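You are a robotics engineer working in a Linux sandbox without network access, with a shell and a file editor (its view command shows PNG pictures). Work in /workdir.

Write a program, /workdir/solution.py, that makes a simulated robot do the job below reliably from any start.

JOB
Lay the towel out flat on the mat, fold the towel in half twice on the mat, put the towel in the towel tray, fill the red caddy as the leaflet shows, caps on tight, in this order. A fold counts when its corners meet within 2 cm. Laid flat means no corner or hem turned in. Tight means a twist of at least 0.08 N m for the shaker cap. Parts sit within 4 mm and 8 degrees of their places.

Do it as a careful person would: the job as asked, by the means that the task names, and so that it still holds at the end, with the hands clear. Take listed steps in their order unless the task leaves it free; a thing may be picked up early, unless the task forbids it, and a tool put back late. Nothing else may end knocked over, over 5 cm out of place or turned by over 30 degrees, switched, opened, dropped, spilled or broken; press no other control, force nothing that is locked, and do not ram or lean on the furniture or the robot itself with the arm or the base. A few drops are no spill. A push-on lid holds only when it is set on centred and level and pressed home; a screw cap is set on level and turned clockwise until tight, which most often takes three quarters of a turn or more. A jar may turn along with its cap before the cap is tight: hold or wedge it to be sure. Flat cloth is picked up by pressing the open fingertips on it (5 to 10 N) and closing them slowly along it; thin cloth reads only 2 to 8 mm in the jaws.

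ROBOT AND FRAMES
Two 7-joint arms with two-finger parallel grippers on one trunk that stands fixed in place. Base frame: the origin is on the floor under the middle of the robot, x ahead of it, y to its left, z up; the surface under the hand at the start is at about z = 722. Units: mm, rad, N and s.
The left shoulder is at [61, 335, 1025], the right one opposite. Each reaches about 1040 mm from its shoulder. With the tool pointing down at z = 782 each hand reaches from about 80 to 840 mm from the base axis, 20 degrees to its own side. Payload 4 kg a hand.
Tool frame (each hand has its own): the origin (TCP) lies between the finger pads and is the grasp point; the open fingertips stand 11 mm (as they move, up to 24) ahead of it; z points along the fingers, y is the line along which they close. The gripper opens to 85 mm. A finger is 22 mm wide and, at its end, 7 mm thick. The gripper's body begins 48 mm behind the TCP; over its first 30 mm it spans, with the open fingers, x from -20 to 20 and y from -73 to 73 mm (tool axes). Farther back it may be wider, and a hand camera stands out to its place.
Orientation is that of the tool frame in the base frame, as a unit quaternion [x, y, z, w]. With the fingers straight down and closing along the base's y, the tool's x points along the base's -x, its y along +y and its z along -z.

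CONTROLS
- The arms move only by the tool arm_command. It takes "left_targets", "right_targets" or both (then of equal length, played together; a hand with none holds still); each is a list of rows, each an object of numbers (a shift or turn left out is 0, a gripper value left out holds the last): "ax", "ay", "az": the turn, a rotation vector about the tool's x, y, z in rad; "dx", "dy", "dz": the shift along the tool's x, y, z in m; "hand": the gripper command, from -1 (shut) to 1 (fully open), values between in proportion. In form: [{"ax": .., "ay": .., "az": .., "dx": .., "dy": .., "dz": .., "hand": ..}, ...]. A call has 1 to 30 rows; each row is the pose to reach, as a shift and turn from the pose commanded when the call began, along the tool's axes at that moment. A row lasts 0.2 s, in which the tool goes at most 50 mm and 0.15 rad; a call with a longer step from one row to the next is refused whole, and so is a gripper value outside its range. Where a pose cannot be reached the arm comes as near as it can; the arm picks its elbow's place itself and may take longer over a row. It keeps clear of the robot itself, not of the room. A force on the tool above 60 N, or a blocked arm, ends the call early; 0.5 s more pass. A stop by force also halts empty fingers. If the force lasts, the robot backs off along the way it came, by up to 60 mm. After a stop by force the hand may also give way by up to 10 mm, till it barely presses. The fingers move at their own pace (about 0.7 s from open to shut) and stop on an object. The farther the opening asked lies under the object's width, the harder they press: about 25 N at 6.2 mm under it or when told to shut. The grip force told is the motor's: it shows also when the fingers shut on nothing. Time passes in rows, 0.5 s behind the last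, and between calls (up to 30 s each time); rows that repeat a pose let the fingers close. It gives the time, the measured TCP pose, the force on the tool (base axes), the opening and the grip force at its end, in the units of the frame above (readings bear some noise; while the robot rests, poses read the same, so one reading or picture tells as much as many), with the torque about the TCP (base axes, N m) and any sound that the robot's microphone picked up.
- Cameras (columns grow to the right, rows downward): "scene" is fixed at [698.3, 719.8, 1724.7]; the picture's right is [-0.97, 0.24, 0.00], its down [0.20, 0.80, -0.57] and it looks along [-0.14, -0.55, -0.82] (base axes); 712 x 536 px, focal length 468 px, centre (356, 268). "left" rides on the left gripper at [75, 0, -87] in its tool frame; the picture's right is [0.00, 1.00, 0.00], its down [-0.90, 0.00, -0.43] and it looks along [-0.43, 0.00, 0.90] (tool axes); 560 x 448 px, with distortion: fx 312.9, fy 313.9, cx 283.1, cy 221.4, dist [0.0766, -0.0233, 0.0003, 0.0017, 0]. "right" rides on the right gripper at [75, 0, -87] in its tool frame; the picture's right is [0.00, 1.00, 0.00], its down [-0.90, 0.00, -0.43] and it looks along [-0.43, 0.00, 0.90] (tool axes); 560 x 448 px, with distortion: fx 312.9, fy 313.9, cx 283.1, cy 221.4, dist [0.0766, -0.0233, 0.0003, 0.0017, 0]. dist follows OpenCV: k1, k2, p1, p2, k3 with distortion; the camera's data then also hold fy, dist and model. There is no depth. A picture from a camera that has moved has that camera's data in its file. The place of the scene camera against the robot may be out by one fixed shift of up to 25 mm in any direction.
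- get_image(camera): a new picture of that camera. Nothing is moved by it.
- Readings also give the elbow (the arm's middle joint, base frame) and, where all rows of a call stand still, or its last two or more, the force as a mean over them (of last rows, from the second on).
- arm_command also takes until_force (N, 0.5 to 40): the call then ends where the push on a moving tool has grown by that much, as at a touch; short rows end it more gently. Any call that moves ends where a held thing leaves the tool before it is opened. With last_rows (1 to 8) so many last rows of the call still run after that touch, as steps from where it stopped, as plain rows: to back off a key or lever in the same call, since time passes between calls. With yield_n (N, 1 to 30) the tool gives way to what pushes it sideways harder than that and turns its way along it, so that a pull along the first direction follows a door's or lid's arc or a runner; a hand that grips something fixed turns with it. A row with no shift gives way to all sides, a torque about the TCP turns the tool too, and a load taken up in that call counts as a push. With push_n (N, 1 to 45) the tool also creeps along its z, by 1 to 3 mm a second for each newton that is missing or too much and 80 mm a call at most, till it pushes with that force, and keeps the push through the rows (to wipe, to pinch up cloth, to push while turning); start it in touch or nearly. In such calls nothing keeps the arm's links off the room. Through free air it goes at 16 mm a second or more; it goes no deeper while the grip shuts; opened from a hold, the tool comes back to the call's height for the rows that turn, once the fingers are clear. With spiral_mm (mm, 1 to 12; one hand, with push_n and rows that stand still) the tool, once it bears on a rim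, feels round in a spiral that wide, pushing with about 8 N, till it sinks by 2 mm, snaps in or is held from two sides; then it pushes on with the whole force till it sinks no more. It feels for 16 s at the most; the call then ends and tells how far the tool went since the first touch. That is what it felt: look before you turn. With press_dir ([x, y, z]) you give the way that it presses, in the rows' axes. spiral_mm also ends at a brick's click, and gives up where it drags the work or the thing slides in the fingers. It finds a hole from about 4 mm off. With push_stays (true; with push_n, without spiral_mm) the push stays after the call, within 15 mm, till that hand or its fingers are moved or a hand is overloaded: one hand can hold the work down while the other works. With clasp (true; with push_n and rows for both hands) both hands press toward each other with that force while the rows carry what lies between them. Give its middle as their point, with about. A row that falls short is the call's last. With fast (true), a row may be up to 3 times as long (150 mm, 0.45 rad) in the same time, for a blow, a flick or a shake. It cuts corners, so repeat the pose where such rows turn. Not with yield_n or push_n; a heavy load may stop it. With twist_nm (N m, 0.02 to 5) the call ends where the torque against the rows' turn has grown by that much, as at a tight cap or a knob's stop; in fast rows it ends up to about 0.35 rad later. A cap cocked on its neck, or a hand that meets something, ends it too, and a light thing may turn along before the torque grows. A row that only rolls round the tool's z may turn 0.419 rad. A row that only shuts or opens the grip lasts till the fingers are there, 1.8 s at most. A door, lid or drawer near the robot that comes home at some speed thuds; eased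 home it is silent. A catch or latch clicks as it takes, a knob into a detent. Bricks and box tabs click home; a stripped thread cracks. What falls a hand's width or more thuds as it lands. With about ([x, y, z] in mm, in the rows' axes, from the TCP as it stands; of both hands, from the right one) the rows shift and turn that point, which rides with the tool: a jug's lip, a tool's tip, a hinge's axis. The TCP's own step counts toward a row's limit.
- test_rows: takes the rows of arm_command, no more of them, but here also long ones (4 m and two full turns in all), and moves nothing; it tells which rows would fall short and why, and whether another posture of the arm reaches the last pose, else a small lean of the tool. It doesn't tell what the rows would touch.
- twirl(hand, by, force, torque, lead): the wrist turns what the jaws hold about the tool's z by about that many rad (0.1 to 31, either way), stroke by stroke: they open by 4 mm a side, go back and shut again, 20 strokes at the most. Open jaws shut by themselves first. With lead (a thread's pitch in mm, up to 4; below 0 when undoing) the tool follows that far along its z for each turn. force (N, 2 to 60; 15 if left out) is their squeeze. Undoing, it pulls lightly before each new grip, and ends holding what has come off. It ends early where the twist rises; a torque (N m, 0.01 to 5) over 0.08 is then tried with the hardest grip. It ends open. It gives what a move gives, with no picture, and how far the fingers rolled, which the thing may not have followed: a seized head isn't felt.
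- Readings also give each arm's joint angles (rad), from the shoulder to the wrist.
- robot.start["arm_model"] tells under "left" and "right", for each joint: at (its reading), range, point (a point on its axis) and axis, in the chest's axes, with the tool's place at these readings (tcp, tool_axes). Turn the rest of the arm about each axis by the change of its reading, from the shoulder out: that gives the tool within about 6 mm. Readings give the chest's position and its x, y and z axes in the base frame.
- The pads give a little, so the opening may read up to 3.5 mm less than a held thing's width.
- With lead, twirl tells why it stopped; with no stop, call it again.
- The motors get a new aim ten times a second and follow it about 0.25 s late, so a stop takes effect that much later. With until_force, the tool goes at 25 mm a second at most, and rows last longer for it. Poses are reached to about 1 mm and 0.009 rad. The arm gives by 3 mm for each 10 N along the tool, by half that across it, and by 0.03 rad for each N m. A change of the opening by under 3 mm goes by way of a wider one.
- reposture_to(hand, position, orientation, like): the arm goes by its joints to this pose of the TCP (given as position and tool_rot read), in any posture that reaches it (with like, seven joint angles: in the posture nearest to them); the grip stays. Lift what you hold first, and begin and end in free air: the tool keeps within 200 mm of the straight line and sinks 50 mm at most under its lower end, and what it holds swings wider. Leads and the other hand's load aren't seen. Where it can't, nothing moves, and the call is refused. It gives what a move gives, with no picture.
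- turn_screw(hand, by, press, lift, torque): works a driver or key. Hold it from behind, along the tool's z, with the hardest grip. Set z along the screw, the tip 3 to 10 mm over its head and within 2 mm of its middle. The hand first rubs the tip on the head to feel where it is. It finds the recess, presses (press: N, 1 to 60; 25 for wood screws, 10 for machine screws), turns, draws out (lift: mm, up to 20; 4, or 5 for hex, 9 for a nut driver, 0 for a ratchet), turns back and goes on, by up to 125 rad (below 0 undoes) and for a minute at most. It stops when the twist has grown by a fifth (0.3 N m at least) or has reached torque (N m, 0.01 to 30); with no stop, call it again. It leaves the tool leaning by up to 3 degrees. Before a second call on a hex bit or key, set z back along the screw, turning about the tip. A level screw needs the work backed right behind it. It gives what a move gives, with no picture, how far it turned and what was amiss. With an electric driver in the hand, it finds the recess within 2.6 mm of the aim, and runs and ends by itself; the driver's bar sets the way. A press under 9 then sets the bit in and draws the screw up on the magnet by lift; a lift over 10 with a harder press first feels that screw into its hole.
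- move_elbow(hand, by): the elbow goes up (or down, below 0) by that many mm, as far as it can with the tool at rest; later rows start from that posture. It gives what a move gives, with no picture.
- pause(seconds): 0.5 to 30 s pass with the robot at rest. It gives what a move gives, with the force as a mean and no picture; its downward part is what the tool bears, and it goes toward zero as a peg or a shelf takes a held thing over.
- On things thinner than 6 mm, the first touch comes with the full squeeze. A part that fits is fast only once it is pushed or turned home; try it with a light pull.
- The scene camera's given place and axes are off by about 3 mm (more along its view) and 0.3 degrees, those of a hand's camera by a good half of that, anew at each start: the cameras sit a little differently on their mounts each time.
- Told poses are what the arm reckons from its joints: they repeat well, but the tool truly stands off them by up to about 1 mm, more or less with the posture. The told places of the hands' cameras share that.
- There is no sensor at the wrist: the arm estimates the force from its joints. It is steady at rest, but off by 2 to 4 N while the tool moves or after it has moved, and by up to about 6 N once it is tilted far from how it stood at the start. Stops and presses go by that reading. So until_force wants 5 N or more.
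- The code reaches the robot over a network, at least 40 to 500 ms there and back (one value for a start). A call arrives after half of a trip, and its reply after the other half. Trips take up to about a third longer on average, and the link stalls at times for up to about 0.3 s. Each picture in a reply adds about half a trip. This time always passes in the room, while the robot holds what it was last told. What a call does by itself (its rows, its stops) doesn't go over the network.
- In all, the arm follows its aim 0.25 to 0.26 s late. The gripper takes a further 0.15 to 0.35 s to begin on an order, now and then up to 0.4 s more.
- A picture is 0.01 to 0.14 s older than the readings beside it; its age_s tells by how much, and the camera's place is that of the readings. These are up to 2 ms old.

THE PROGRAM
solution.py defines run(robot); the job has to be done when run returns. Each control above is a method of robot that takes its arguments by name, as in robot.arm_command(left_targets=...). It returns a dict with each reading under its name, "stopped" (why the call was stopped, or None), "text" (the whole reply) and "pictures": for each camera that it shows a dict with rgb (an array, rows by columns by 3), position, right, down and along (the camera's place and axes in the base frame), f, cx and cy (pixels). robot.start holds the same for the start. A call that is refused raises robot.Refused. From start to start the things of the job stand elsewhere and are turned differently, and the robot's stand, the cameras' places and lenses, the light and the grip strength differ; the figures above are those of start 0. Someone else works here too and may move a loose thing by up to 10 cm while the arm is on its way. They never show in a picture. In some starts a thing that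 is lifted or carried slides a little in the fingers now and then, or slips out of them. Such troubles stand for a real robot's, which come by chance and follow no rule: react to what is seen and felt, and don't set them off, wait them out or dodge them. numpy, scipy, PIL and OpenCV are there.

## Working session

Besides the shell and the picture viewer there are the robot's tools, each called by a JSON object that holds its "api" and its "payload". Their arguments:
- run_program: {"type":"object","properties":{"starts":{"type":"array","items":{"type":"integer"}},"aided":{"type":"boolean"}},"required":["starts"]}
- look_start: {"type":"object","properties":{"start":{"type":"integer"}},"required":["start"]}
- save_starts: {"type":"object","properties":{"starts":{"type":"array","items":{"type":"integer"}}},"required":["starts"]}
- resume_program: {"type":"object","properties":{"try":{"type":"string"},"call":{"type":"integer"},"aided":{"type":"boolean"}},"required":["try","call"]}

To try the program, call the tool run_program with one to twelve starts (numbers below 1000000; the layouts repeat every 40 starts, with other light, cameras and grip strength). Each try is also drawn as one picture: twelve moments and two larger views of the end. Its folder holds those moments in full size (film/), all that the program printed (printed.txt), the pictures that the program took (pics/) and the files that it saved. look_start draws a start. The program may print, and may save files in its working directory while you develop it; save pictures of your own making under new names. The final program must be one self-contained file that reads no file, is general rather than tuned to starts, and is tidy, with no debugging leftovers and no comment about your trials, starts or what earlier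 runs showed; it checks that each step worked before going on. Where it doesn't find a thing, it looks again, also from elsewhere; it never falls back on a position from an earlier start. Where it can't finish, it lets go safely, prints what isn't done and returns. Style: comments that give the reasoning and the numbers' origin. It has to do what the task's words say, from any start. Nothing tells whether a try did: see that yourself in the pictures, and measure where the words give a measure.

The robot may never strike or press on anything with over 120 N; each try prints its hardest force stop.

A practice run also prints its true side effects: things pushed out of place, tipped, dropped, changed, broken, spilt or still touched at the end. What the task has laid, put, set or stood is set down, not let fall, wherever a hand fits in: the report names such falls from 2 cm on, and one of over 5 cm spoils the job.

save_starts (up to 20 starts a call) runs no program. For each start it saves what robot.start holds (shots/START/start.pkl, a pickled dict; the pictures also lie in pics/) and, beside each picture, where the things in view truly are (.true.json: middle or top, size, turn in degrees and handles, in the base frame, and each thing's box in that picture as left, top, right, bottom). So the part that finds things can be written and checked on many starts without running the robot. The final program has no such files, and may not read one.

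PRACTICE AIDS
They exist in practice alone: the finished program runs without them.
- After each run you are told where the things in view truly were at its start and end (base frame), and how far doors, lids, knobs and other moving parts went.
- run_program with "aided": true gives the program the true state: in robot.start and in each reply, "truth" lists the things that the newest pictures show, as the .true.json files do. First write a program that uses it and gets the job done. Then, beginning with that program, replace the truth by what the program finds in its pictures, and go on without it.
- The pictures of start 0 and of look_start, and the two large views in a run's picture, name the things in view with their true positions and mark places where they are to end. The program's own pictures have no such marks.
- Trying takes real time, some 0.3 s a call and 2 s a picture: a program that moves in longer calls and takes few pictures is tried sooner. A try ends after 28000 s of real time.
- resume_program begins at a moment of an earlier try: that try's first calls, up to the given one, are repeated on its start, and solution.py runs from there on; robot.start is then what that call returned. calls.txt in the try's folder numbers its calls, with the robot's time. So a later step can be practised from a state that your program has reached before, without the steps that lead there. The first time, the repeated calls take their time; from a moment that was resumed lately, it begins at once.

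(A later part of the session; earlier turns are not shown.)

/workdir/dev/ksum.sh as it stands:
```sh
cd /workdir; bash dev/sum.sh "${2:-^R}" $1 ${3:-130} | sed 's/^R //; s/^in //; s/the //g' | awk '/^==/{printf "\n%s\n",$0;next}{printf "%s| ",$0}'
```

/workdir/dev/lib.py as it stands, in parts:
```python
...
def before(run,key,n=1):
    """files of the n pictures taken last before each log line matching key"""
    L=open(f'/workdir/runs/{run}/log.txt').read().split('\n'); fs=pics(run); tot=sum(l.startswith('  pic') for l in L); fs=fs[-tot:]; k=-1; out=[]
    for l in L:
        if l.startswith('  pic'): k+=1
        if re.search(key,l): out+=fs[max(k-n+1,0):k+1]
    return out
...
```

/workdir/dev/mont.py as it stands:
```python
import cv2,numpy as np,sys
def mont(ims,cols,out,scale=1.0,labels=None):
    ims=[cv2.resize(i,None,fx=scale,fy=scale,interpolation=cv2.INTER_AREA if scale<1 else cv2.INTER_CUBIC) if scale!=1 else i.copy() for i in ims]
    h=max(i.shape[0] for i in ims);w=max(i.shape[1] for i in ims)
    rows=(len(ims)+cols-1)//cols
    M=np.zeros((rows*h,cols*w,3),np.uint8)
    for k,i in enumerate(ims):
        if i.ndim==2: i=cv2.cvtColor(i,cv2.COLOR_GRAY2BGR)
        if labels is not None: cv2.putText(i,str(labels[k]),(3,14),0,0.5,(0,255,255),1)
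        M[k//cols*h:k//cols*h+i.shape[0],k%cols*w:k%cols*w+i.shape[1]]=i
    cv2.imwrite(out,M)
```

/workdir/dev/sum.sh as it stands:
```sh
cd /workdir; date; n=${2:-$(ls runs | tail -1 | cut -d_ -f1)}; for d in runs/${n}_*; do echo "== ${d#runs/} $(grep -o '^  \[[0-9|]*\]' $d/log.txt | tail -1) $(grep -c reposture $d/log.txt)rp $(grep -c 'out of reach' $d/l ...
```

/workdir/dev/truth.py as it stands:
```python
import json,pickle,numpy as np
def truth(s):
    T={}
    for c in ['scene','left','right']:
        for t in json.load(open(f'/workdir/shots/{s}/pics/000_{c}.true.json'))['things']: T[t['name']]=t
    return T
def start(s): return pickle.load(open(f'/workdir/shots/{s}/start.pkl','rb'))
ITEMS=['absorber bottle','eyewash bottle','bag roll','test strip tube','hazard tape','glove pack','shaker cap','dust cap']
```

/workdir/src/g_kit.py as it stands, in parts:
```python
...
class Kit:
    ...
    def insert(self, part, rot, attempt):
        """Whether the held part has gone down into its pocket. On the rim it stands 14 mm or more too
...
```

```bash
cd /workdir && bash dev/ksum.sh 108 '^[RK] ' 200 | sed 's/K //g' | cut -c1-2000
```

```text
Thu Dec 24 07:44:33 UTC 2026| 
== 108_start43   [971|1099] 0rp 0oor
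scan 7 of 8 | FLAT @487| m5 pairs [5,1] [4,1]| m38 S36 [[3,-25],[-7,-31],[-12,-31]] dz 16| ! corners of second fold don't meet| scan 8 of 8 {'glove': (8,1,0)}| ! hazard tape slipped out of fingers| way haza True 0| in haza [0,-1,0,0] 61 | way abso True 0| in abso [1,-1,0,0] 76 | ! eyewash bottle slipped out of fingers| scan 6 of 6 {'glove': (8,1,0),'eyewa': (4,0,90)}| way eyew True 0| in eyew [0,0,0,0] 97 | way bag  True 0| in bag  [-1,0,0,0] 92 | way glov True 0| in glov [1,0,0,0] 93 | way test True 0| in test [-1,0,0,0] 86 | way shak True 4| in shak [0,0,4,0] 100 | top shak -0.4 240.0 | way dust True -1| in dust [0,1,0,0] 98 | top dust -1.0 49.0 heard: snap| in haza [0,-1,0,0] 61 | in bag  [-1,0,0,0] 93 | in glov [1,0,0,0] 94 | in test [-1,0,0,0] 88 | in shak [-1,-1,0,0] 100 | in dust [0,1,0,0] 99 | ! Not done: towel isn't folded in its tray| 
== 108_start48   [752|879] 0rp 2oor
! arms stopped short with towel| way haza True 2| in haza [-1,-1,0,1] 61 | way abso True 1| in abso [1,-1,0,1] 92 | ! eyewash bottle slipped out of fingers| way eyew True 6| in eyew [1,0,-1,1] 98 | way bag  True 3| in bag  [0,0,-1,1] 91 | way glov True 1| in glov [1,1,-1,1] 99 | way test True 0| in test [0,2,-2,1] 88 | way shak True 5| in shak [1,-2,5,1] 100 | top shak 0.6 188.0 | way dust True 1| in dust [2,-1,-1,1] 97 | top dust 0.1 155.0 heard: snap| in haza [1,-1,0,1] 61 | in bag  [1,-1,-1,1] 89 | in glov [2,0,-1,1] 99 | in test [1,0,-2,1] 92 | in shak [2,-2,0,1] 100 | in dust [1,-2,-1,1] 94 | ! Not done: towel isn't folded in its tray| 
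== 108_start55   [708|923] 0rp 0oor
FLAT @360| m2 pairs [3,-2] [2,-4]| m30 S57 [[-8,-54],[-9,-8],[-13,-6]] dz 29| m27 S20 [[-6,-12],[9,-16],[7,-15]] dz 12| STOWED @616| way haza True 1| in haza [-1,-1,0,0] 62 | way abso True 1| in abso [0,-1,0,0] 86 | way eyew True 1| in eyew [-1,-2,0,0] 90 | way bag  True 1| in bag  [0,-1,0,0] 91 | way glov True 1| in glov [-1,-1,0,0] 100 | way test True 1| in test [0,-2,0,0] 64 | way shak True 5| in shak [0,-1,4,0] 100 | top shak 0.8 98.0 | way dust True 1| in dust [-1,0,0,0] 96 | top dust 0.2 215.0 heard: snap| in haza [-1,-1,0,0] 62 | in bag  [-2,0,0,0] 90 | in glov [-1,0,0,0] 98 | in test [-1,-1,0,0] 65 | in shak [-1,1,0,0] 100 | in dust [-1,0,0,0] 99 | ! The job is done.| 
```

```bash
cd /workdir && grep -B6 -m1 "stopped short" runs/108_start48/log.txt | sed 's/; the commanded pose[^"]*//; s/\[\[.*\]\]/ROT/' | cut -c1-330; for s in 43 55; do awk '/^R m/{k++} k==1' runs/108_start$s/log.txt | grep -v "^[<>]" | cut -c1-150 | head -32; done;  python3 - <<'E'
import sys; sys.path.insert(0,'dev')
from lib import *
fs=before('108_start43',"^R m",1)+before('108_start55',"^R m",1)
mont([cv2.imread(f)[0:330,60:500] for f in fs],3,'/tmp/m.png')
E
```

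```text
  [264|420] n2 r [702,-216,748]>[702,-216,748] w50.0 F[1,2,1] l [397,-206,748]>[397,-206,748] w50.0 F[1,0,-2]  
  [268|429] n10 r [677,-216,748]>[679,-214,748] w3.2 F[-1,1,11] l [422,-207,748]>[423,-210,748] w4.1 F[-1,-1,9] {'push_n': 7.0} 
  [269|432] n3 l [423,-210,868]>[423,-208,855] w3.2 F[1,1,0] r [679,-214,868]>[677,-215,861] w3.2 F[1,0,-1]  ['left hand out of reach, : row 3 (row 3: the arm would meet the other arm; short by 4.0 mm and 0.0 rad)']
< take_edge None
> draw_flat [-0.0, -1.0] 252.34
  [271|435] n9 l [412,-61,1077]>[423,-205,857] w3.2 F[1,0,-2] r [664,-73,1076]>[675,-187,874] w3.2 F[-1,2,-1]  ['left hand out of reach, : row 1 (row 1: the arm would meet the other arm; short by 29.0 mm and 0.105 rad)']
R ! the arms stopped short with the towel
R m5 pairs [5, 1] [4, 1]
  [349|550] n13 l [427,-176,799]>[427,-176,798] w50.9 F[0,0,0]  
  [351|552] n6 l [427,-176,756]>[427,-175,756] w50.9 F[1,0,0]  
  [352|553] n2 l [427,-176,749]>[428,-175,749] w50.9 F[1,0,0]  
  [356|560] n13 l [427,-153,749]>[428,-158,747] w6.7 F[2,-4,10] {'push_n': 10.0} 
  [358|566] n5 l [422,-144,754]>[422,-141,751] w6.7 F[1,-2,7]  
  [361|574] n10 r [589,-174,799]>[590,-175,800] w51.2 F[1,0,-2]  
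  [363|578] n6 r [589,-174,756]>[588,-174,756] w51.2 F[1,0,-1]  
  [365|582] n2 r [589,-174,749]>[590,-173,749] w51.2 F[0,0,0]  
  [369|591] n13 r [589,-152,749]>[592,-156,747] w4.5 F[1,-6,8] {'push_n': 10.0} 
  [370|596] n3 r [598,-152,757]>[595,-147,751] w4.5 F[0,0,0]  
  [374|609] n16 l [429,80,776]>[428,83,773] w6.7 F[1,-2,-1] r [602,59,778]>[601,59,776] w4.5 F[0,0,-2]  
  [376|616] n5 l [428,103,777]>[427,102,776] w40.0 F[1,-1,0] r [601,79,780]>[601,78,780] w40.3 F[0,-1,-1]  
  [378|620] n3 l [427,102,866]>[427,102,867] w40.0 F[1,0,-1] r [577,60,870]>[578,60,870] w40.3 F[2,2,-1]  
  [382|623] n13 l [428,92,816]>[428,93,816] w44.0 F[1,0,1] r [430,-420,1080]>[429,-418,1081] w40.3 F[0,2,0]  
  [384|626] n4 l [428,92,759]>[428,92,758] w44.0 F[1,0,1]  
  [385|631] n1 l [428,92,758]>[428,92,759] w2.4 F[1,0,1]  
  [389|644] n15 l [428,108,760]>[429,108,759] w2.4 F[1,-1,0]  
  [391|650] n6 l [429,138,773]>[429,138,774] w20.0 F[1,0,-1]  
  [392|650] n2 l [429,138,864]>[429,139,864] w20.0 F[1,1,-1]  
  [397|653] n14 l [510,88,955]>[509,88,955] w85.1 F[1,0,1] r [430,-420,1080]>[430,-421,1081] w85.1 F[1,-1,0]  
  pic 49 left T [[430,131,739],[418,100,724],[423,100,723],[433,106,727]] 0.29 758.0
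R m2 pairs [3, -2] [2, -4]
  [260|419] n13 l [433,-222,799]>[434,-223,800] w51.1 F[0,2,-2]  
  [263|420] n6 l [433,-222,756]>[432,-221,756] w51.1 F[1,1,-2]  
  [264|421] n2 l [433,-222,749]>[433,-223,749] w51.1 F[0,1,-1]  
  [267|429] n13 l [432,-200,749]>[434,-204,747] w6.5 F[0,-2,10] {'push_n': 10.0} 
  [269|434] n5 l [427,-189,754]>[426,-188,751] w5.6 F[1,-1,6]  
  [272|441] n10 r [594,-218,799]>[594,-219,800] w51.1 F[1,0,0]  
  [274|444] n6 r [594,-218,756]>[594,-218,757] w51.1 F[0,-1,2]  
  [276|447] n2 r [594,-218,749]>[594,-218,748] w51.1 F[0,-2,0]  
  [279|458] n13 r [593,-196,748]>[595,-194,748] w2.3 F[0,-1,15] {'push_n': 10.0} 
  [280|461] n3 r [600,-190,757]>[599,-191,749] w2.3 F[2,-2,1]  
  [284|472] n16 l [432,33,776]>[431,36,771] w5.6 F[2,1,-4] r [605,13,778]>[604,13,778] w2.3 F[0,0,1]  
  [286|477] n5 l [431,56,775]>[431,56,776] w40.0 F[1,0,-3] r [604,33,782]>[604,33,782] w39.6 F[0,-1,1]  
  [288|478] n2 l [431,56,866]>[432,55,865] w40.0 F[0,1,-3] r [604,33,872]>[604,33,871] w39.6 F[0,-1,1]  
  [292|481] n13 l [430,46,816]>[430,47,817] w43.9 F[1,1,-4] r [430,-466,1080]>[429,-465,1080] w39.6 F[0,-1,-2]  
  [293|481] n4 l [430,46,759]>[430,46,758] w43.9 F[2,0,-3]  
  [294|483] n1 l [430,46,758]>[430,46,759] w1.6 F[2,1,-2]  
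  [298|493] n15 l [430,62,760]>[430,62,759] w1.6 F[2,1,-1]  
  [300|496] n6 l [430,92,773]>[430,92,774] w20.3 F[3,0,-3]  
  [301|497] n2 l [430,92,864]>[429,91,864] w20.3 F[3,0,-2]  
  [305|499] n14 l [516,42,955]>[516,41,954] w85.1 F[2,1,-2] r [430,-466,1080]>[429,-468,1080] w84.8 F[0,-2,2]  
  pic 35 left T [[412,46,725],[425,52,752],[417,-2,735],[416,44,723]] 0.24 753.0
```

View /tmp/m.png

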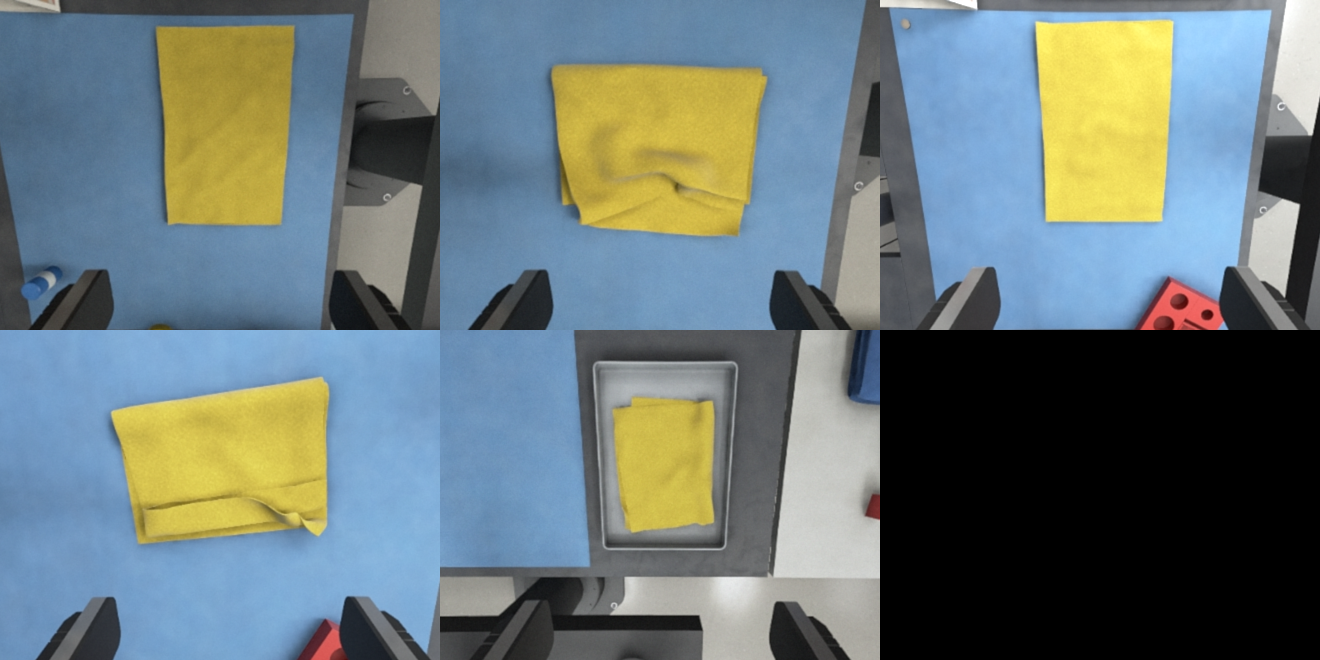

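```bash
cd /workdir; wc -l src/*.py; ls dev | head -100; ls -d */ | head -50
```

```text
   342 src/a_base.py
   140 src/b_view.py
    59 src/c_table.py
   587 src/d_towel.py
   174 src/e_shapes.py
    85 src/f_caddy.py
   497 src/g_kit.py
   130 src/z_run.py
  2014 total
a.png
arms.py
b.png
base0.py
call.py
counter.txt
dbg.py
e1.py
e10.py
e11.py
e12.py
e13.py
e2.py
e20.py
e21.py
e22.py
e23.py
e24.py
e25.py
e26.py
e27.py
e28.py
e29.py
e3.py
e30.py
e31.py
e32.py
e33.py
e34.py
e35.py
e36.py
e37.py
e38.py
e39.py
e4.py
e40.py
e41.py
e42.py
e43.py
e44.py
e45.py
e5.py
e6.py
e7.py
e8.py
e9.py
ec.py
f1.py
f2.py
f3.py
flatstat.py
h1.py
h2.py
kdbg.py
ksum.sh
last.sh
lib.py
m0.png
m1.png
mk.sh
mont.py
mw.sh
old_towel.py
old_towel2.py
old_towel3.py
order.json
order.py
show.py
src_before_rewrite
src_before_sled
sum.sh
surv.py
t1.py
t2.py
t3.py
t4.py
t5.py
t6.py
tdbg.py
truth.py
tv.sh
w1.py
wdbg.py
__pycache__/
dev/
pics/
runs/
shots/
src/
start0/
```

```bash
cd /workdir; cat src/d_towel.py | head -520
```

```text
class Outline:
    """The towel's border as one picture shows it, anticlockwise with a point every 2 mm."""

    def __init__(self, view, near=None, z=MAT_Z + 2.0):
        lines = [view.on_plane(c, z)[:, :2] for c in contours_of(yellowness(view.rgb), 300.0)]
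        # The roll of hazard tape is yellow too, but covers less than half of this area.
        lines = [line for line in lines if abs(area_of(line)) > 6000.0
                 and (near is None or np.linalg.norm(line - near, axis=1).min() < 300.0)]
        if not lines:
            raise Setback("the towel isn't in view")
        self.points = resampled(lines[0], 2.0)
        self.cut = view.hidden(view.project(np.c_[self.points, np.full(len(self.points), z)]))
        self.area = area_of(self.points)
        self.middle = self.points.mean(0)

    def tips(self):
        return [i for i in tips_of(self.points, 12, 2.25) if not self.cut[i]]

    def stretch(self, index, first, last):
        """The points from `first` to `last` mm along the border from point `index`; below 0 goes backward."""
        steps = np.arange(first, last, 2.0 * np.sign(last)) / 2.0
        return self.points[(index + steps.astype(int)) % len(self.points)]

    def marks(self):
        """Indices of the points farthest out toward the corners of the smallest enclosing rectangle."""
        along = np.radians(cv2.minAreaRect(self.points.astype(np.float32))[2])
        return [int(np.argmax(self.points @ heading(along + np.pi / 4 + k * np.pi / 2))) for k in range(4)]

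    def quad(self):
        """The corners at which the lines along the four sides cross."""
        count, lines = len(self.points), []
        for a, b in zip(self.marks, np.roll(self.marks, -1)):
            lines.append(fit_line(self.points[np.arange(a + 6, a + max((b - a) % count - 6, 12)) % count]))
        return np.array([crossing(lines[k - 1], lines[k]) for k in range(4)])

    def side(self, way, corners=None):
        """The two corners, anticlockwise, of the side that faces `way`."""
        corners = self.quad if corners is None else corners
        return max(zip(corners, np.roll(corners, -1, 0)), key=lambda ends: -left_of(unit(ends[1] - ends[0])) @ way)

    def size(self):
        """The lengths of the two sides along x and of the two along y."""
        return [[norm(np.subtract(*self.side(way * sign))) for sign in (1.0, -1.0)] for way in (LEFT, AHEAD)]

    def flaw(self, way):
        """The widest gap between the quad and the border on the half that faces `way`. A corner or a
        hem that is turned in leaves one."""
        frame = resampled(np.repeat(self.quad, 3, 0), 3.0)
        frame = np.vstack([frame, self.quad])
        frame = frame[(frame - self.middle) @ way > 0.0]
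        return float(np.linalg.norm(frame[:, None] - self.points, axis=2).min(1).max())

    def mismatch(self, way, depth, width):
        """How far the corners of a towel that is folded toward `way` lie apart at the most. Folded
        truly it is `depth` deep and `width` wide. A layer that reaches further does so at the other's
        cost, so that counts twice."""
        a, b = self.side(way)
        along = unit(b - a)
        across, deep = (self.points - (a + b) / 2) @ along, (self.points - a) @ left_of(along)
        sideways = max(np.ptp(across[deep > 0.7 * depth]) - width, 0.0) if deep.max() > 0.8 * depth else depth
        return max(float(np.hypot(2.0 * (deep[across * sign > 0.25 * width].max(initial=0.0) - depth), sideways))
                   for sign in (1.0, -1.0))


def inward(hand, lean):
    """Fingers swung toward the other arm and a little ahead, the camera outside and below."""
    way = -SIDE[hand] * 1.3
    return tool(way + np.pi, heading(way) * lean)


class Cloth:
    """What the hands do with cloth, wherever it lies."""

    def __init__(self, arms):
        self.arms = arms

    def tip(self, hand):
        pos, rot = self.arms.pose(hand)
        return pos + rot[:, 2] * FINGERTIP

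    def holds(self, hand):
        return 0.6 < self.arms.width(hand) < 25.0       # empty jaws read up to 0.4 mm, a single layer about 1.5

    def check_hold(self, hands):
        for hand in hands:
            if not self.holds(hand):
                raise Setback("the %s hand doesn't hold the towel" % hand)

    def holding(self, hand, tip, yaw, lean=(0.0, 0.0), way=None, room=0.0):
        """The pose with the fingertips' lower edge at `tip`; they are 22 mm wide. The fingers lean further
        along `way` (else away from the shoulder) as far as the reach demands, also `room` mm back along them."""
        kin = self.arms.kin[hand]
        way = unit((tip - kin.shoulder)[:2]) if way is None else way
        for more in sorted(np.arange(-1.3, 1.31, 0.05), key=abs):
            rot = tool(yaw, lean + way * more)
            pos = tip + UP * 11.0 * abs(rot[2, 0]) - rot[:, 2] * FINGERTIP
            if all(kin.reaches(pos - rot[:, 2] * back, rot) for back in (0.0, room)):
                return pos, rot
        raise Setback("the %s hand can't reach the towel at %s" % (hand, np.round(tip)))

    def pinching(self, hand, xy, yaw, splay=0.0, z=MAT_Z):
        """The pose for a pinch. The fingers lean only about the line they close along, so that both
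        tips meet the mat."""
        return self.holding(hand, at(xy, z + 2.0), yaw, heading(yaw) * splay, heading(yaw), 60.0)

    def pinch(self, poses, shifts=None, opening=PINCH_OPENING, push=7.0):
        """Presses open fingertips on the cloth and shuts them slowly. shifts: how a hand moves per mm
        that a finger closes."""
        arms, widths = self.arms, np.r_[opening, opening, np.linspace(opening, 0.0, 6), 0.0, 0.0]
        arms.travel({h: (p - r[:, 2] * 55.0, r) for h, (p, r) in poses.items()}, {h: opening for h in poses})
        if not arms.move_both({h: (p + UP * 10.0, r) for h, (p, r) in poses.items()}, step=5.0, until_force=14.0):
            raise Setback("the fingers met something hard above the towel")
        arms.move_both(poses, step=5.0)
        arms.play({h: [(at(p[:2] + (shifts[h] * (opening - w) / 2 if shifts else 0.0), arms.pos(h)[2]), r) for w in widths]
                   for h, (p, r) in poses.items()}, {h: widths for h in poses}, push_n=push)
        self.check_hold(poses)

    def scoop(self, hand, xy, inside, yaw, band, gap, drop, push):
        """Takes all layers at the edge point xy. The inner finger pins them `band` mm inside. The outer one
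        starts `gap` mm outside, stays `drop` mm lower so that it slides on the mat, and pushes them up."""
        arms, opening = self.arms, band + gap

        def pose(width):
            tip = at(xy + inside * (band - width / 2), MAT_Z + 2.0 + drop / 2)
            return self.holding(hand, tip, yaw, inside * min(drop / (width + 7.0), 0.18), heading(yaw), 60.0)
        pos, rot = pose(opening)
        arms.travel({hand: (pos + UP * 50.0, rot)}, {hand: opening})
        arms.move(hand, pos + UP * 7.0, step=8.0)
        arms.move(hand, pos, step=4.0)
        widths, z = np.r_[opening, opening, opening, np.linspace(opening, 0.0, 8), 0.0, 0.0], arms.pos(hand)[2]
        arms.play({hand: [(at(p, z), r) for p, r in map(pose, widths)]}, {hand: widths}, push_n=push)
        self.check_hold([hand])

    def scoop_edge(self, near, far, yaws, leans, *how):
        """Both hands take the ends of the edge that faces the tray, one behind the other. The near
        hand goes first and then leans out of the other's way."""
        along = unit(far - near)
        for hand, xy, yaw, lean in zip(HANDS, (near + along * 17.0, far - along * 20.0), yaws, leans):
            self.scoop(hand, xy, left_of(along), angle_of(along) + yaw, *how)
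            self.sweep([{hand: self.holding(hand, self.tip(hand) + UP * 7.0, angle_of(along) + yaw, lean)}])

    def unpinch(self, shifts, slack):
        """The pinch backward: pressing on, the fingers spread the gathered cloth again and draw it
        `slack` mm further."""
        arms, opening = self.arms, PINCH_OPENING + 4.0
        widths = np.r_[0.0, 0.0, 0.0, np.linspace(0.0, opening, 6), opening, opening]
        arms.play({h: [(arms.pos(h) + at(shift, 0.0) * w * (0.5 + slack / opening), arms.pose(h)[1]) for w in widths]
                   for h, shift in shifts.items()}, {h: widths for h in shifts}, push_n=5.0)

    def rise(self, hands, by):
        """Up, and back toward the shoulder where an outstretched arm has no room to go straight up."""
        arms, goals = self.arms, {}
        for hand in hands:
            pos, rot = arms.pose(hand)
            back = at(unit((arms.kin[hand].shoulder - pos)[:2]), 0.0)
            ends = [pos + UP * by + back * d for d in (0.0, 15.0, 30.0, 60.0, 90.0)]
            goals[hand] = (next((p for p in ends if arms.kin[hand].reaches(p, rot)), ends[-1]), rot)
        arms.move_both(goals)

    def sweep(self, stations, step=35.0):
        """The hands through stations (each a pose per hand) without a halt, in step, holding the towel."""
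        arms, paths = self.arms, {h: [] for h in stations[0]}
        for station in stations:
            starts = {h: path[-1] if path else arms.pose(h) for h, path in paths.items()}
            rows = max(len(arms.line(h, *station[h], step, starts[h])) for h in paths)
            for h in paths:
                paths[h] += arms.line(h, *station[h], step, starts[h], rows)
        if not arms.play(paths) and any(norm(arms.pos(h) - path[-1][0]) > 8.0 for h, path in paths.items()):
            raise Setback("the arms stopped short with the towel")
        self.check_hold(paths)

    def edge_carrier(self, way, leans):
        """A function that gives both hands' poses for a place of the held edge's middle and a height. The
        edge is turned square to `way` by the given share. leans(z): how each hand's fingers lean there."""
        half = (self.tip("left") - self.tip("right"))[:2] / 2
        spin = wrap(angle_of(left_of(way)) - angle_of(half), np.pi)
        yaws = {h: yaw_and_lean(self.arms.pose(h)[1])[0] for h in HANDS}

        def station(xy, z, share=1.0):
            spun = turn(UP * spin * share)[:2, :2]
            return {h: self.holding(h, at(xy + spun @ half * SIDE[h], MAT_Z + z), yaws[h] + spin * share, lean)
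                    for h, lean in zip(HANDS, leans(z))}
        return station

    def between_tips(self):
        return (self.tip("left") + self.tip("right"))[:2] / 2

    def lay_down(self, end, way, hang, leans):
        """Lifts the held fold till the towel hangs `hang` mm long, and lays it down traveling along `way`,
        so that the middle between the fingertips comes to `end`. The way is 75 mm longer than the
        towel and begins shallow: that draws the hems out behind, where they would else curl under."""
        centre, station, first = self.between_tips(), self.edge_carrier(way, leans), end - way * (hang + 75.0)
        self.sweep([station(centre, 50.0, 0.0), station(centre, hang + 35.0, 0.0)], 30.0)
        self.sweep([station((centre + first) / 2, hang + 40.0, 0.5), station(first, hang + 22.0)], 30.0)
        self.sweep([station(first + way * 5.0, hang + 12.0), station(first + way * 95.0, hang - 35.0),
                    station(end - way * 55.0, 45.0), station(end - way * 25.0, 14.0)], 25.0)
        self.sweep([station(end - way * 12.0, 8.0), station(end, 4.0)], 8.0)
        self.release(way, 44.0)

    def release(self, way, opening):
        """Opens while going on along `way`, so that the rear finger stays put and pushes no layer back."""
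        arms, widths = self.arms, np.linspace(0.0, opening, 5)
        arms.play({h: [(arms.pos(h) + at(way * w / 2, w / 10), arms.pose(h)[1]) for w in widths] for h in HANDS},
                  {h: widths for h in HANDS})
        self.rise(HANDS, 90.0)


class Towel(Cloth):
    """Spreads, folds and stows the towel with both hands."""

    def __init__(self, arms, mat):
        super().__init__(arms)
        self.mat = mat
        # Parts may stand on the mat's left, so the towel's lane runs along the mat's right edge.
        self.lane = mat[1] - MAT_SIZE[1] / 2 + TOWEL[1] / 2 + 20.0
        # Nearer than this the hands would crowd the trunk.
        self.near = max(mat[0] - MAT_SIZE[0] / 2 + 15.0, 317.0)
        self.place = vec(self.near + TOWEL[0] / 2, self.lane)   # the flat towel's middle
        self.hub = vec(590.0, self.lane)    # where both arms reach high and low
        self.tried = []

    def park(self, hand):
        return vec(430.0, self.lane + SIDE[hand] * 380.0, 1080.0), tool(0.0)

    def survey(self, centre, distance, hand="left", z=MAT_Z + 2.0):
        """The whole outline from above."""
        arms = self.arms
        for _ in range(3):
            # From the side the left camera has the towel's length across its picture.
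            yaw = 0.0 if hand == "right" else -np.pi / 2 if centre[1] < self.mat[1] else None
            arms.travel({hand: arms.look_pose(hand, at(centre, z), distance, yaw, 135.0),
                         OTHER[hand]: self.park(OTHER[hand])}, {h: FULL_OPEN for h in HANDS})
            outline = Outline(arms.look(hand), centre, z)
            if not outline.cut.any():
                break
            centre, distance = outline.middle, min(distance + 70.0, 640.0)
        return outline

    def find(self, near):
        """The towel's outline, looked for first where it should be and then all over the table."""
        for spot in (near, self.place, self.mat + (150.0, 130.0), self.mat + (-90.0, -330.0), self.mat + (0.0, 350.0)):
            try:
                return self.survey(spot, 430.0, z=MAT_Z + 13.0)
            except Setback:
                continue
        raise Setback("the towel is nowhere on the table")

    def put_down(self):
        """Lowers what the hands hold onto the near part of the lane and lets go."""
        arms, spot = self.arms, vec(self.near + 150.0, self.lane - 20.0)
        holders = [h for h in HANDS if self.holds(h)]
        if holders and min(arms.pos(h)[2] for h in holders) < MAT_Z + 90.0:
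            arms.grip(holders, 50.0)
            holders = []
        for hand in HANDS:
            if hand not in holders:
                if arms.pos(hand)[2] < 850.0:
                    self.rise([hand], 130.0)
                arms.travel({hand: self.park(hand)}, {hand: FULL_OPEN})
        if holders:
            half = np.clip(norm(arms.pos("left") - arms.pos("right")) / 2 - 10.0, 80.0, 170.0) * (len(holders) - 1)
            for xy, z in ((spot + AHEAD * 110.0, max(arms.pos(holders[0])[2] - 280.0, 880.0)), (spot, MAT_Z + 45.0)):
                arms.travel({h: self.holding(h, at(xy + LEFT * SIDE[h] * half, z), *yaw_and_lean(inward(h, 0.5)))
                             for h in holders})
            arms.grip(holders, 60.0)
            self.rise(holders, 130.0)
        return holders

    def shed(self, hand):
        """Cloth can catch in a gripper's linkage and then hangs on with the jaws open. Held high, it
        fills that hand's picture. The other hand pulls it off."""
        arms, other = self.arms, OTHER[hand]
        arms.travel({hand: (at(self.hub, HANG_Z - 60.0), inward(hand, 1.2)), other: self.park(other)}, {h: FULL_OPEN for h in HANDS})
        if arms.look(hand).towel_mask.mean() < 0.04:
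            return
        arms.travel({hand: (at(self.hub, HANG_Z), inward(hand, 1.2))})
        self.take_lowest_corner(other, HANG_Z - 400.0)
        for width, force in ((300.0, 30.0), (640.0, 22.0)):
            arms.move_both({h: (at(self.hub + vec(-40.0, SIDE[h] * width / 2), 1240.0), inward(h, 1.3)) for h in HANDS},
                           step=20.0, until_force=force)
        arms.travel({other: (at(self.hub, 1280.0), inward(other, 1.2)), hand: self.park(hand)})
        self.put_down()

    def let_go(self):
        """After a setback: the towel on the table and both hands free of it."""
        for hand in self.put_down():
            self.shed(hand)

    # From a heap to a towel held by a short edge.

    def lift_heap(self, outline, obstacles, floor=MAT_Z):
        """The left hand takes the heap near its rim, since a towel hung by its rim has one clearly
        lowest corner. Places where it has missed before count as worse."""
        arms, shoulder = self.arms, self.arms.kin["left"].shoulder[:2]
        inner = [p + left_of(unit(q - p)) * 22.0 for p, q in zip(outline.points[::4], np.roll(outline.points, -4, 0)[::4])]
        polygon = outline.points.astype(np.float32)
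        inner = [p for p in inner if cv2.pointPolygonTest(polygon, tuple(map(float, p)), True) > 19.0] or [outline.middle]

        def cost(xy):
            nearest = np.linalg.norm(obstacles[:, :2] - xy, axis=1).min(initial=1e3)
            return (norm(xy - shoulder) + 0.7 * abs(xy[1] - outline.middle[1]) + 3.0 * max(70.0 - nearest, 0.0)
                    + sum(200.0 for p in self.tried if norm(p - xy) < 45.0))
        for xy, aside in itertools.product(sorted(inner, key=cost), (0.0, 0.7, -0.7)):
            yaw = angle_of(xy - shoulder) + aside
            try:
                pos, rot = self.pinching("left", xy, yaw, z=floor)
            except Setback:
                continue
            if all(hand_clearance(pos - rot[:, 2] * back, rot, 60.0, obstacles) > 8.0 for back in (0.0, 40.0, 80.0)):
                break
        else:
            raise Setback("the hand has no room at the towel")
        self.tried.append(xy)
        arms.travel({"left": (pos - rot[:, 2] * 130.0, rot)}, {"left": 60.0})
        self.pinch({"left": (pos, rot)}, opening=60.0)
        # Up over the heap's middle, so that the towel peels off and sweeps over nothing beside it.
        middle = (xy + outline.middle) / 2
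        self.sweep([{"left": self.holding("left", at(p, z), yaw)} for p, z in
                    ((xy, 830.0), (middle, 980.0), (0.75 * middle + 0.25 * self.hub, 1180.0))])
        arms.travel({"left": (at(self.hub, HANG_Z), inward("left", 1.2))})
        self.check_hold(["left"])

    def lowest_point(self, views):
        """The towel's point that is lowest as seen from the line between the cameras: all pictures
        show that same point, so its place is sharp."""
        origin = views[0].origin
        level = at(unit(self.hub - origin[:2]), 0.0)

        def elevation(points):
            return (points[:, 2] - origin[2]) / ((points - origin) @ level)
        points = carve(views, grid(at(self.hub - 150.0, HANG_Z - 540.0), at(self.hub + 150.0, HANG_Z - 100.0), 4.0))
        if len(points) < 200:
            raise Setback("the hanging towel isn't in view")
        # Specks that hang free of the towel aren't part of it.
        cells = np.round((points - points.min(0)) / 4.0).astype(int)
        solid = np.zeros(cells.max(0) + 1, bool)
        solid[tuple(cells.T)] = True
        labels = ndimage.label(ndimage.binary_dilation(solid), np.ones((3, 3, 3)))[0][tuple(cells.T)]
        points = points[labels == np.argmax(np.bincount(labels))]
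        rough = points[np.argmin(elevation(points))]
        points = np.vstack([rough, carve(views, grid(rough - 21.0, rough + 21.0, 1.5))])
        return np.median(points[elevation(points) < elevation(points).min() + 0.008], axis=0)

    def lowest_corner(self, taker, guess):
        """Three pictures from side by side, with the camera a little under the corner."""
        arms, rot = self.arms, inward(taker, 1.5)
        camera_z = guess - 12.0
        for _ in range(3):
            views = []
            for side in (0.0, -70.0, 70.0):
                pos = at(self.hub, camera_z + 69.0) - rot[:, 2] * 190.0 + rot[:, 1] * side
                arms.travel({taker: (pos, rot)}, {taker: FULL_OPEN})
                views.append(arms.look(taker))
            try:
                tip = self.lowest_point(views)
            except Setback:     # a towel that is still folded hangs short
                camera_z, tip = min(camera_z + 130.0, HANG_Z - 150.0), None
                continue
            if -30.0 < tip[2] - camera_z < 45.0:
                break
            camera_z = max(tip[2] - (20.0 if tip[2] > camera_z else 40.0), 900.0)
        if tip is None:
            raise Setback("the hanging towel isn't in view")
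        return tip

    def take_lowest_corner(self, taker, guess):
        arms, rot = self.arms, inward(taker, 1.5)
        for attempt in range(3):
            tip = self.lowest_corner(taker, guess)
            guess = tip[2]
            goal = tip + UP * (15.0 + 3.0 * attempt) + rot[:, 2] * 3.0
            arms.play({taker: arms.route(taker, [(goal - rot[:, 2] * 100.0, rot), (goal, rot)], 30.0)})
            arms.grip(taker, 0.0)
            if self.holds(taker):
                return
            arms.move(taker, goal - rot[:, 2] * 100.0, grip=FULL_OPEN)
        raise Setback("the fingers missed the towel's lowest corner")

    def find_diagonal(self):
        """Hand over hand to the lowest corner, till the hands hold opposite corners. Those are 500 mm
        apart and the long edge is only 400, so the taut length tells. Returns a width just short of it."""
        arms, holder, guess = self.arms, "left", HANG_Z - 335.0

        def level(width):
            return {h: (at(self.hub + vec(-40.0, SIDE[h] * width / 2), 1220.0), inward(h, 0.8)) for h in HANDS}
        for handover in range(7):
            taker = OTHER[holder]
            self.take_lowest_corner(taker, guess)
            apart = norm(arms.pos("left") - arms.pos("right"))
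            # Level first, so that an end which is let go doesn't fall over the other hand.
            arms.move_both(level(max(apart - 15.0, 160.0)))
            # The first grip is a pinch beside the rim, which would leave its corner bunched.
            if handover and apart > 365.0 and all(self.holds(h) for h in HANDS):
                arms.move_both(level(520.0), step=7.0, until_force=6.0)
                width = norm(arms.pos("left") - arms.pos("right")) - 7.0
                if all(self.holds(h) for h in HANDS) and width > 440.0:
                    return width
            if not self.holds(taker):
                taker, holder = holder, taker
            arms.move_both(level(max(0.6 * apart, 160.0)))
            arms.grip(holder, 60.0)
            arms.travel({holder: (at(self.hub + vec(-60.0, SIDE[holder] * 280.0), 1120.0), inward(holder, 1.2)),
                         taker: (at(self.hub, HANG_Z), inward(taker, 1.2))})
            holder, guess = taker, HANG_Z - 418.0
            self.check_hold([holder])
        raise Setback("the hands didn't get to opposite corners")

    def corner_grasp(self, hand, tip, along, inside):
        """A pinch beside a corner, closing along the edge. The inner finger stays put while the outer
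        one gathers the corner, so the edge between the hands isn't strained."""
        xy = tip + (along + inside) * CORNER_INSET + along * (PINCH_OPENING / 2 - 4.0)
        return self.pinching(hand, xy, wrap(angle_of(left_of(along)) + 0.8, np.pi) - 0.8)    # about 0 or -pi/2

    def change_to_edge(self, width):
        """Held by its diagonal, the towel hangs as two triangles. Their tips are drawn out on the
        mat, and the right hand changes to the one that shares a short edge with the left hand's corner."""
        arms = self.arms
        y, x = self.lane - 20.0, max(self.mat[0] - 200.0, 380.0)

        def held(x, left, right):
            return {h: (vec(x, y + SIDE[h] * width / 2, z), inward(h, 0.5)) for h, z in zip(HANDS, (left, right))}
        self.sweep([held(x + 250.0, 1000.0, 1000.0)], 45.0)
        self.sweep([held(x + 215.0, 945.0, 945.0), held(x + 60.0, 850.0, 830.0), held(x, 840.0, 795.0)], 30.0)
        arms.grip("right", 50.0)
        self.rise(["right"], 130.0)
        # In a 295 x 395 mm towel that corner lies 177 mm along the diagonal and 236 mm off it.
        expected = vec(x + 160.0, y + width / 2 - 165.0)
        arms.travel({"right": arms.look_pose("right", at(expected, MAT_Z), 300.0, 0.5)}, {"right": FULL_OPEN})
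        outline = Outline(arms.look("right"), expected)
        tips = [i for i in outline.tips() if norm(outline.points[i] - expected) < 110.0]
        if not tips:
            raise Setback("the towel's third corner isn't in view")
        index = max(tips, key=lambda i: outline.points[i] @ vec(0.85, 0.5))
        along = fit_line(outline.stretch(index, 10.0, 70.0))[1]
        self.pinch({"right": self.corner_grasp("right", outline.points[index], along, left_of(along))}, {"right": along})
        arms.move("right", (arms.pos("right") + arms.pos("left")) / 2 + vec(40.0, -70.0, 60.0))

    # Laying it flat.

    def draw_flat(self, way, width, first=False):
        """Hangs the towel by the held edge and draws it over the mat along `way`: the held edge leads, and
        the drag straightens the rest. At the first pass the left hand has its corner by the very tip,
        taken in the air, and only lets go."""
        arms = self.arms
        hang, across, yaw = (TOWEL[0], LEFT, 0.0) if way[0] else (TOWEL[1], -AHEAD, -np.pi / 2)
        # Behind each other, the near hand leans to pass under the far arm.
        aloft = {"left": vec(0.3, 0.0 if way[0] else -0.5), "right": vec(0.3 if way[0] else 0.0, 0.0)}
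        pinched, drag = (["right"], 0.0) if first else (HANDS, 60.0)
        end = self.place + LEFT * 20.0 * first + way * (hang / 2 - CORNER_INSET)
        # Where the towel is hung: clear of the trunk, and within both arms' reach.
        hung = (np.clip(end[0] - way[0] * 400.0, 380.0, 620.0) - end[0]) * way[0] if way[0] else -hang / 2

        def held(along, z, width, leans=None):
            return {h: self.holding(h, at(end + way * along + across * SIDE[h] * width / 2, MAT_Z + z), yaw,
                                    leans[h] if leans else aloft[h] * (z > 100.0 or not way[0]),
                                    heading(yaw) if h in pinched and z < 100.0 else None) for h in HANDS}
        self.sweep([held(hung, 0.63 * hang, width - 12.0), held(hung, hang + 35.0, width - 4.0)], 45.0)
        # A taut edge lets the towel hang without pleats.
        arms.move_both(held(hung, hang + 35.0, 262.0 if first else width + 35.0), step=4.0, until_force=6.0)
        width = norm(self.tip("left") - self.tip("right")) - 5.0
        leans = {h: yaw_and_lean(rot)[1] for h, (_, rot) in held(0.0, 3.0, width + 60.0).items()}
        start = -hang - (60.0 if way[0] else 40.0)
        self.sweep([held(start, hang + 5.0, width)], 30.0)
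        # The hem first brushes the mat, which turns it back. Coming down steeply it would curl under.
        self.sweep([held(start + 8.0, hang - 12.0, width), held(start + 50.0, hang - 38.0, width),
                    held(start + 110.0, hang - 115.0, width),
                    held(-drag - 70.0, 55.0, width, leans), held(-drag, 26.0, width, leans)], 30.0)
        # Landing inward lays the tips that stick out of the pinches outward.
        self.sweep([held(-drag, 13.0, width - 10.0, leans), held(-drag, 3.0, width - 24.0, leans)], 8.0)
        if first:
            arms.grip("left", 50.0)
        self.unpinch({h: across * SIDE[h] for h in pinched}, 15.0)
        if drag:    # the pressed fingertips draw out what has turned under at the held edge
            arms.play({h: arms.line(h, arms.pos(h) + at(way * drag, 0.0), step=20.0) for h in HANDS}, push_n=5.0)
        self.rise(HANDS, 110.0)

    def take_edge(self, outline, way):
        """Pinches both corners of the edge that faces `way`. Of a long edge, the left hand takes the near one."""
        right, left = sorted(outline.side(way, outline.points[outline.marks]), key=lambda p: p @ (LEFT - AHEAD))
        if norm(left - right) < TOWEL[1] - 40.0:    # any nearer, and the hands would meet
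            raise Setback("the towel's edge is turned in too far")
        along = unit(left - right)
        inside = left_of(along) * -np.sign(left_of(along) @ way)
        self.pinch({"right": self.corner_grasp("right", right, along, inside),
                    "left": self.corner_grasp("left", left, -along, inside)}, {"right": along, "left": -along})
        self.rise(HANDS, 120.0)

    def lay_flat(self):
        """From the hanging heap to a flat towel; returns its outline."""
        self.change_to_edge(self.find_diagonal())
        self.draw_flat(AHEAD, 194.0, first=True)    # the short edge less what the two grips have gathered
        return self.smooth()

    def smooth(self):
        """Further passes till the towel is flat. What hangs free comes out clean, so each pass holds an edge
        that is clean already. A corner that hanging hasn't freed is caught in itself, and is taken in hand."""
        end, before, crosswise = 1.0, {1.0: 0.0, -1.0: 0.0}, False
        for passes_left in range(6, -1, -1):
            outline = self.survey(self.place, 480.0)
            (lengths, widths), flaws = outline.size(), {e: outline.flaw(AHEAD * e) for e in (1.0, -1.0)}
            if min(lengths) > TOWEL[0] - 9.0 and max(abs(w - TOWEL[1]) for w in widths) < 9.0 and max(flaws.values()) < 7.0:
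                return outline
            narrow = min(widths) < TOWEL[1] - 30.0 or outline.area < 0.8 * np.prod(TOWEL)
            if not passes_left or (narrow and crosswise) or lengths[1] < TOWEL[0] - 30.0:
                raise Setback("the towel doesn't lie flat")
            # The twist in the left hand's first grip often leaves the whole left edge turned over.
            crosswise = narrow
            if not crosswise:
                caught = flaws[-end] > 7.0 and abs(flaws[-end] - before[-end]) < 4.0
                end, before = -end if caught else min(flaws, key=lambda e: flaws[e] + 6.0 * (e == end)), flaws
            way = -LEFT if crosswise else AHEAD * end
            self.take_edge(outline, way)
            self.draw_flat(way, norm(self.tip("left") - self.tip("right")) - 2.0)

    # Folding.
```

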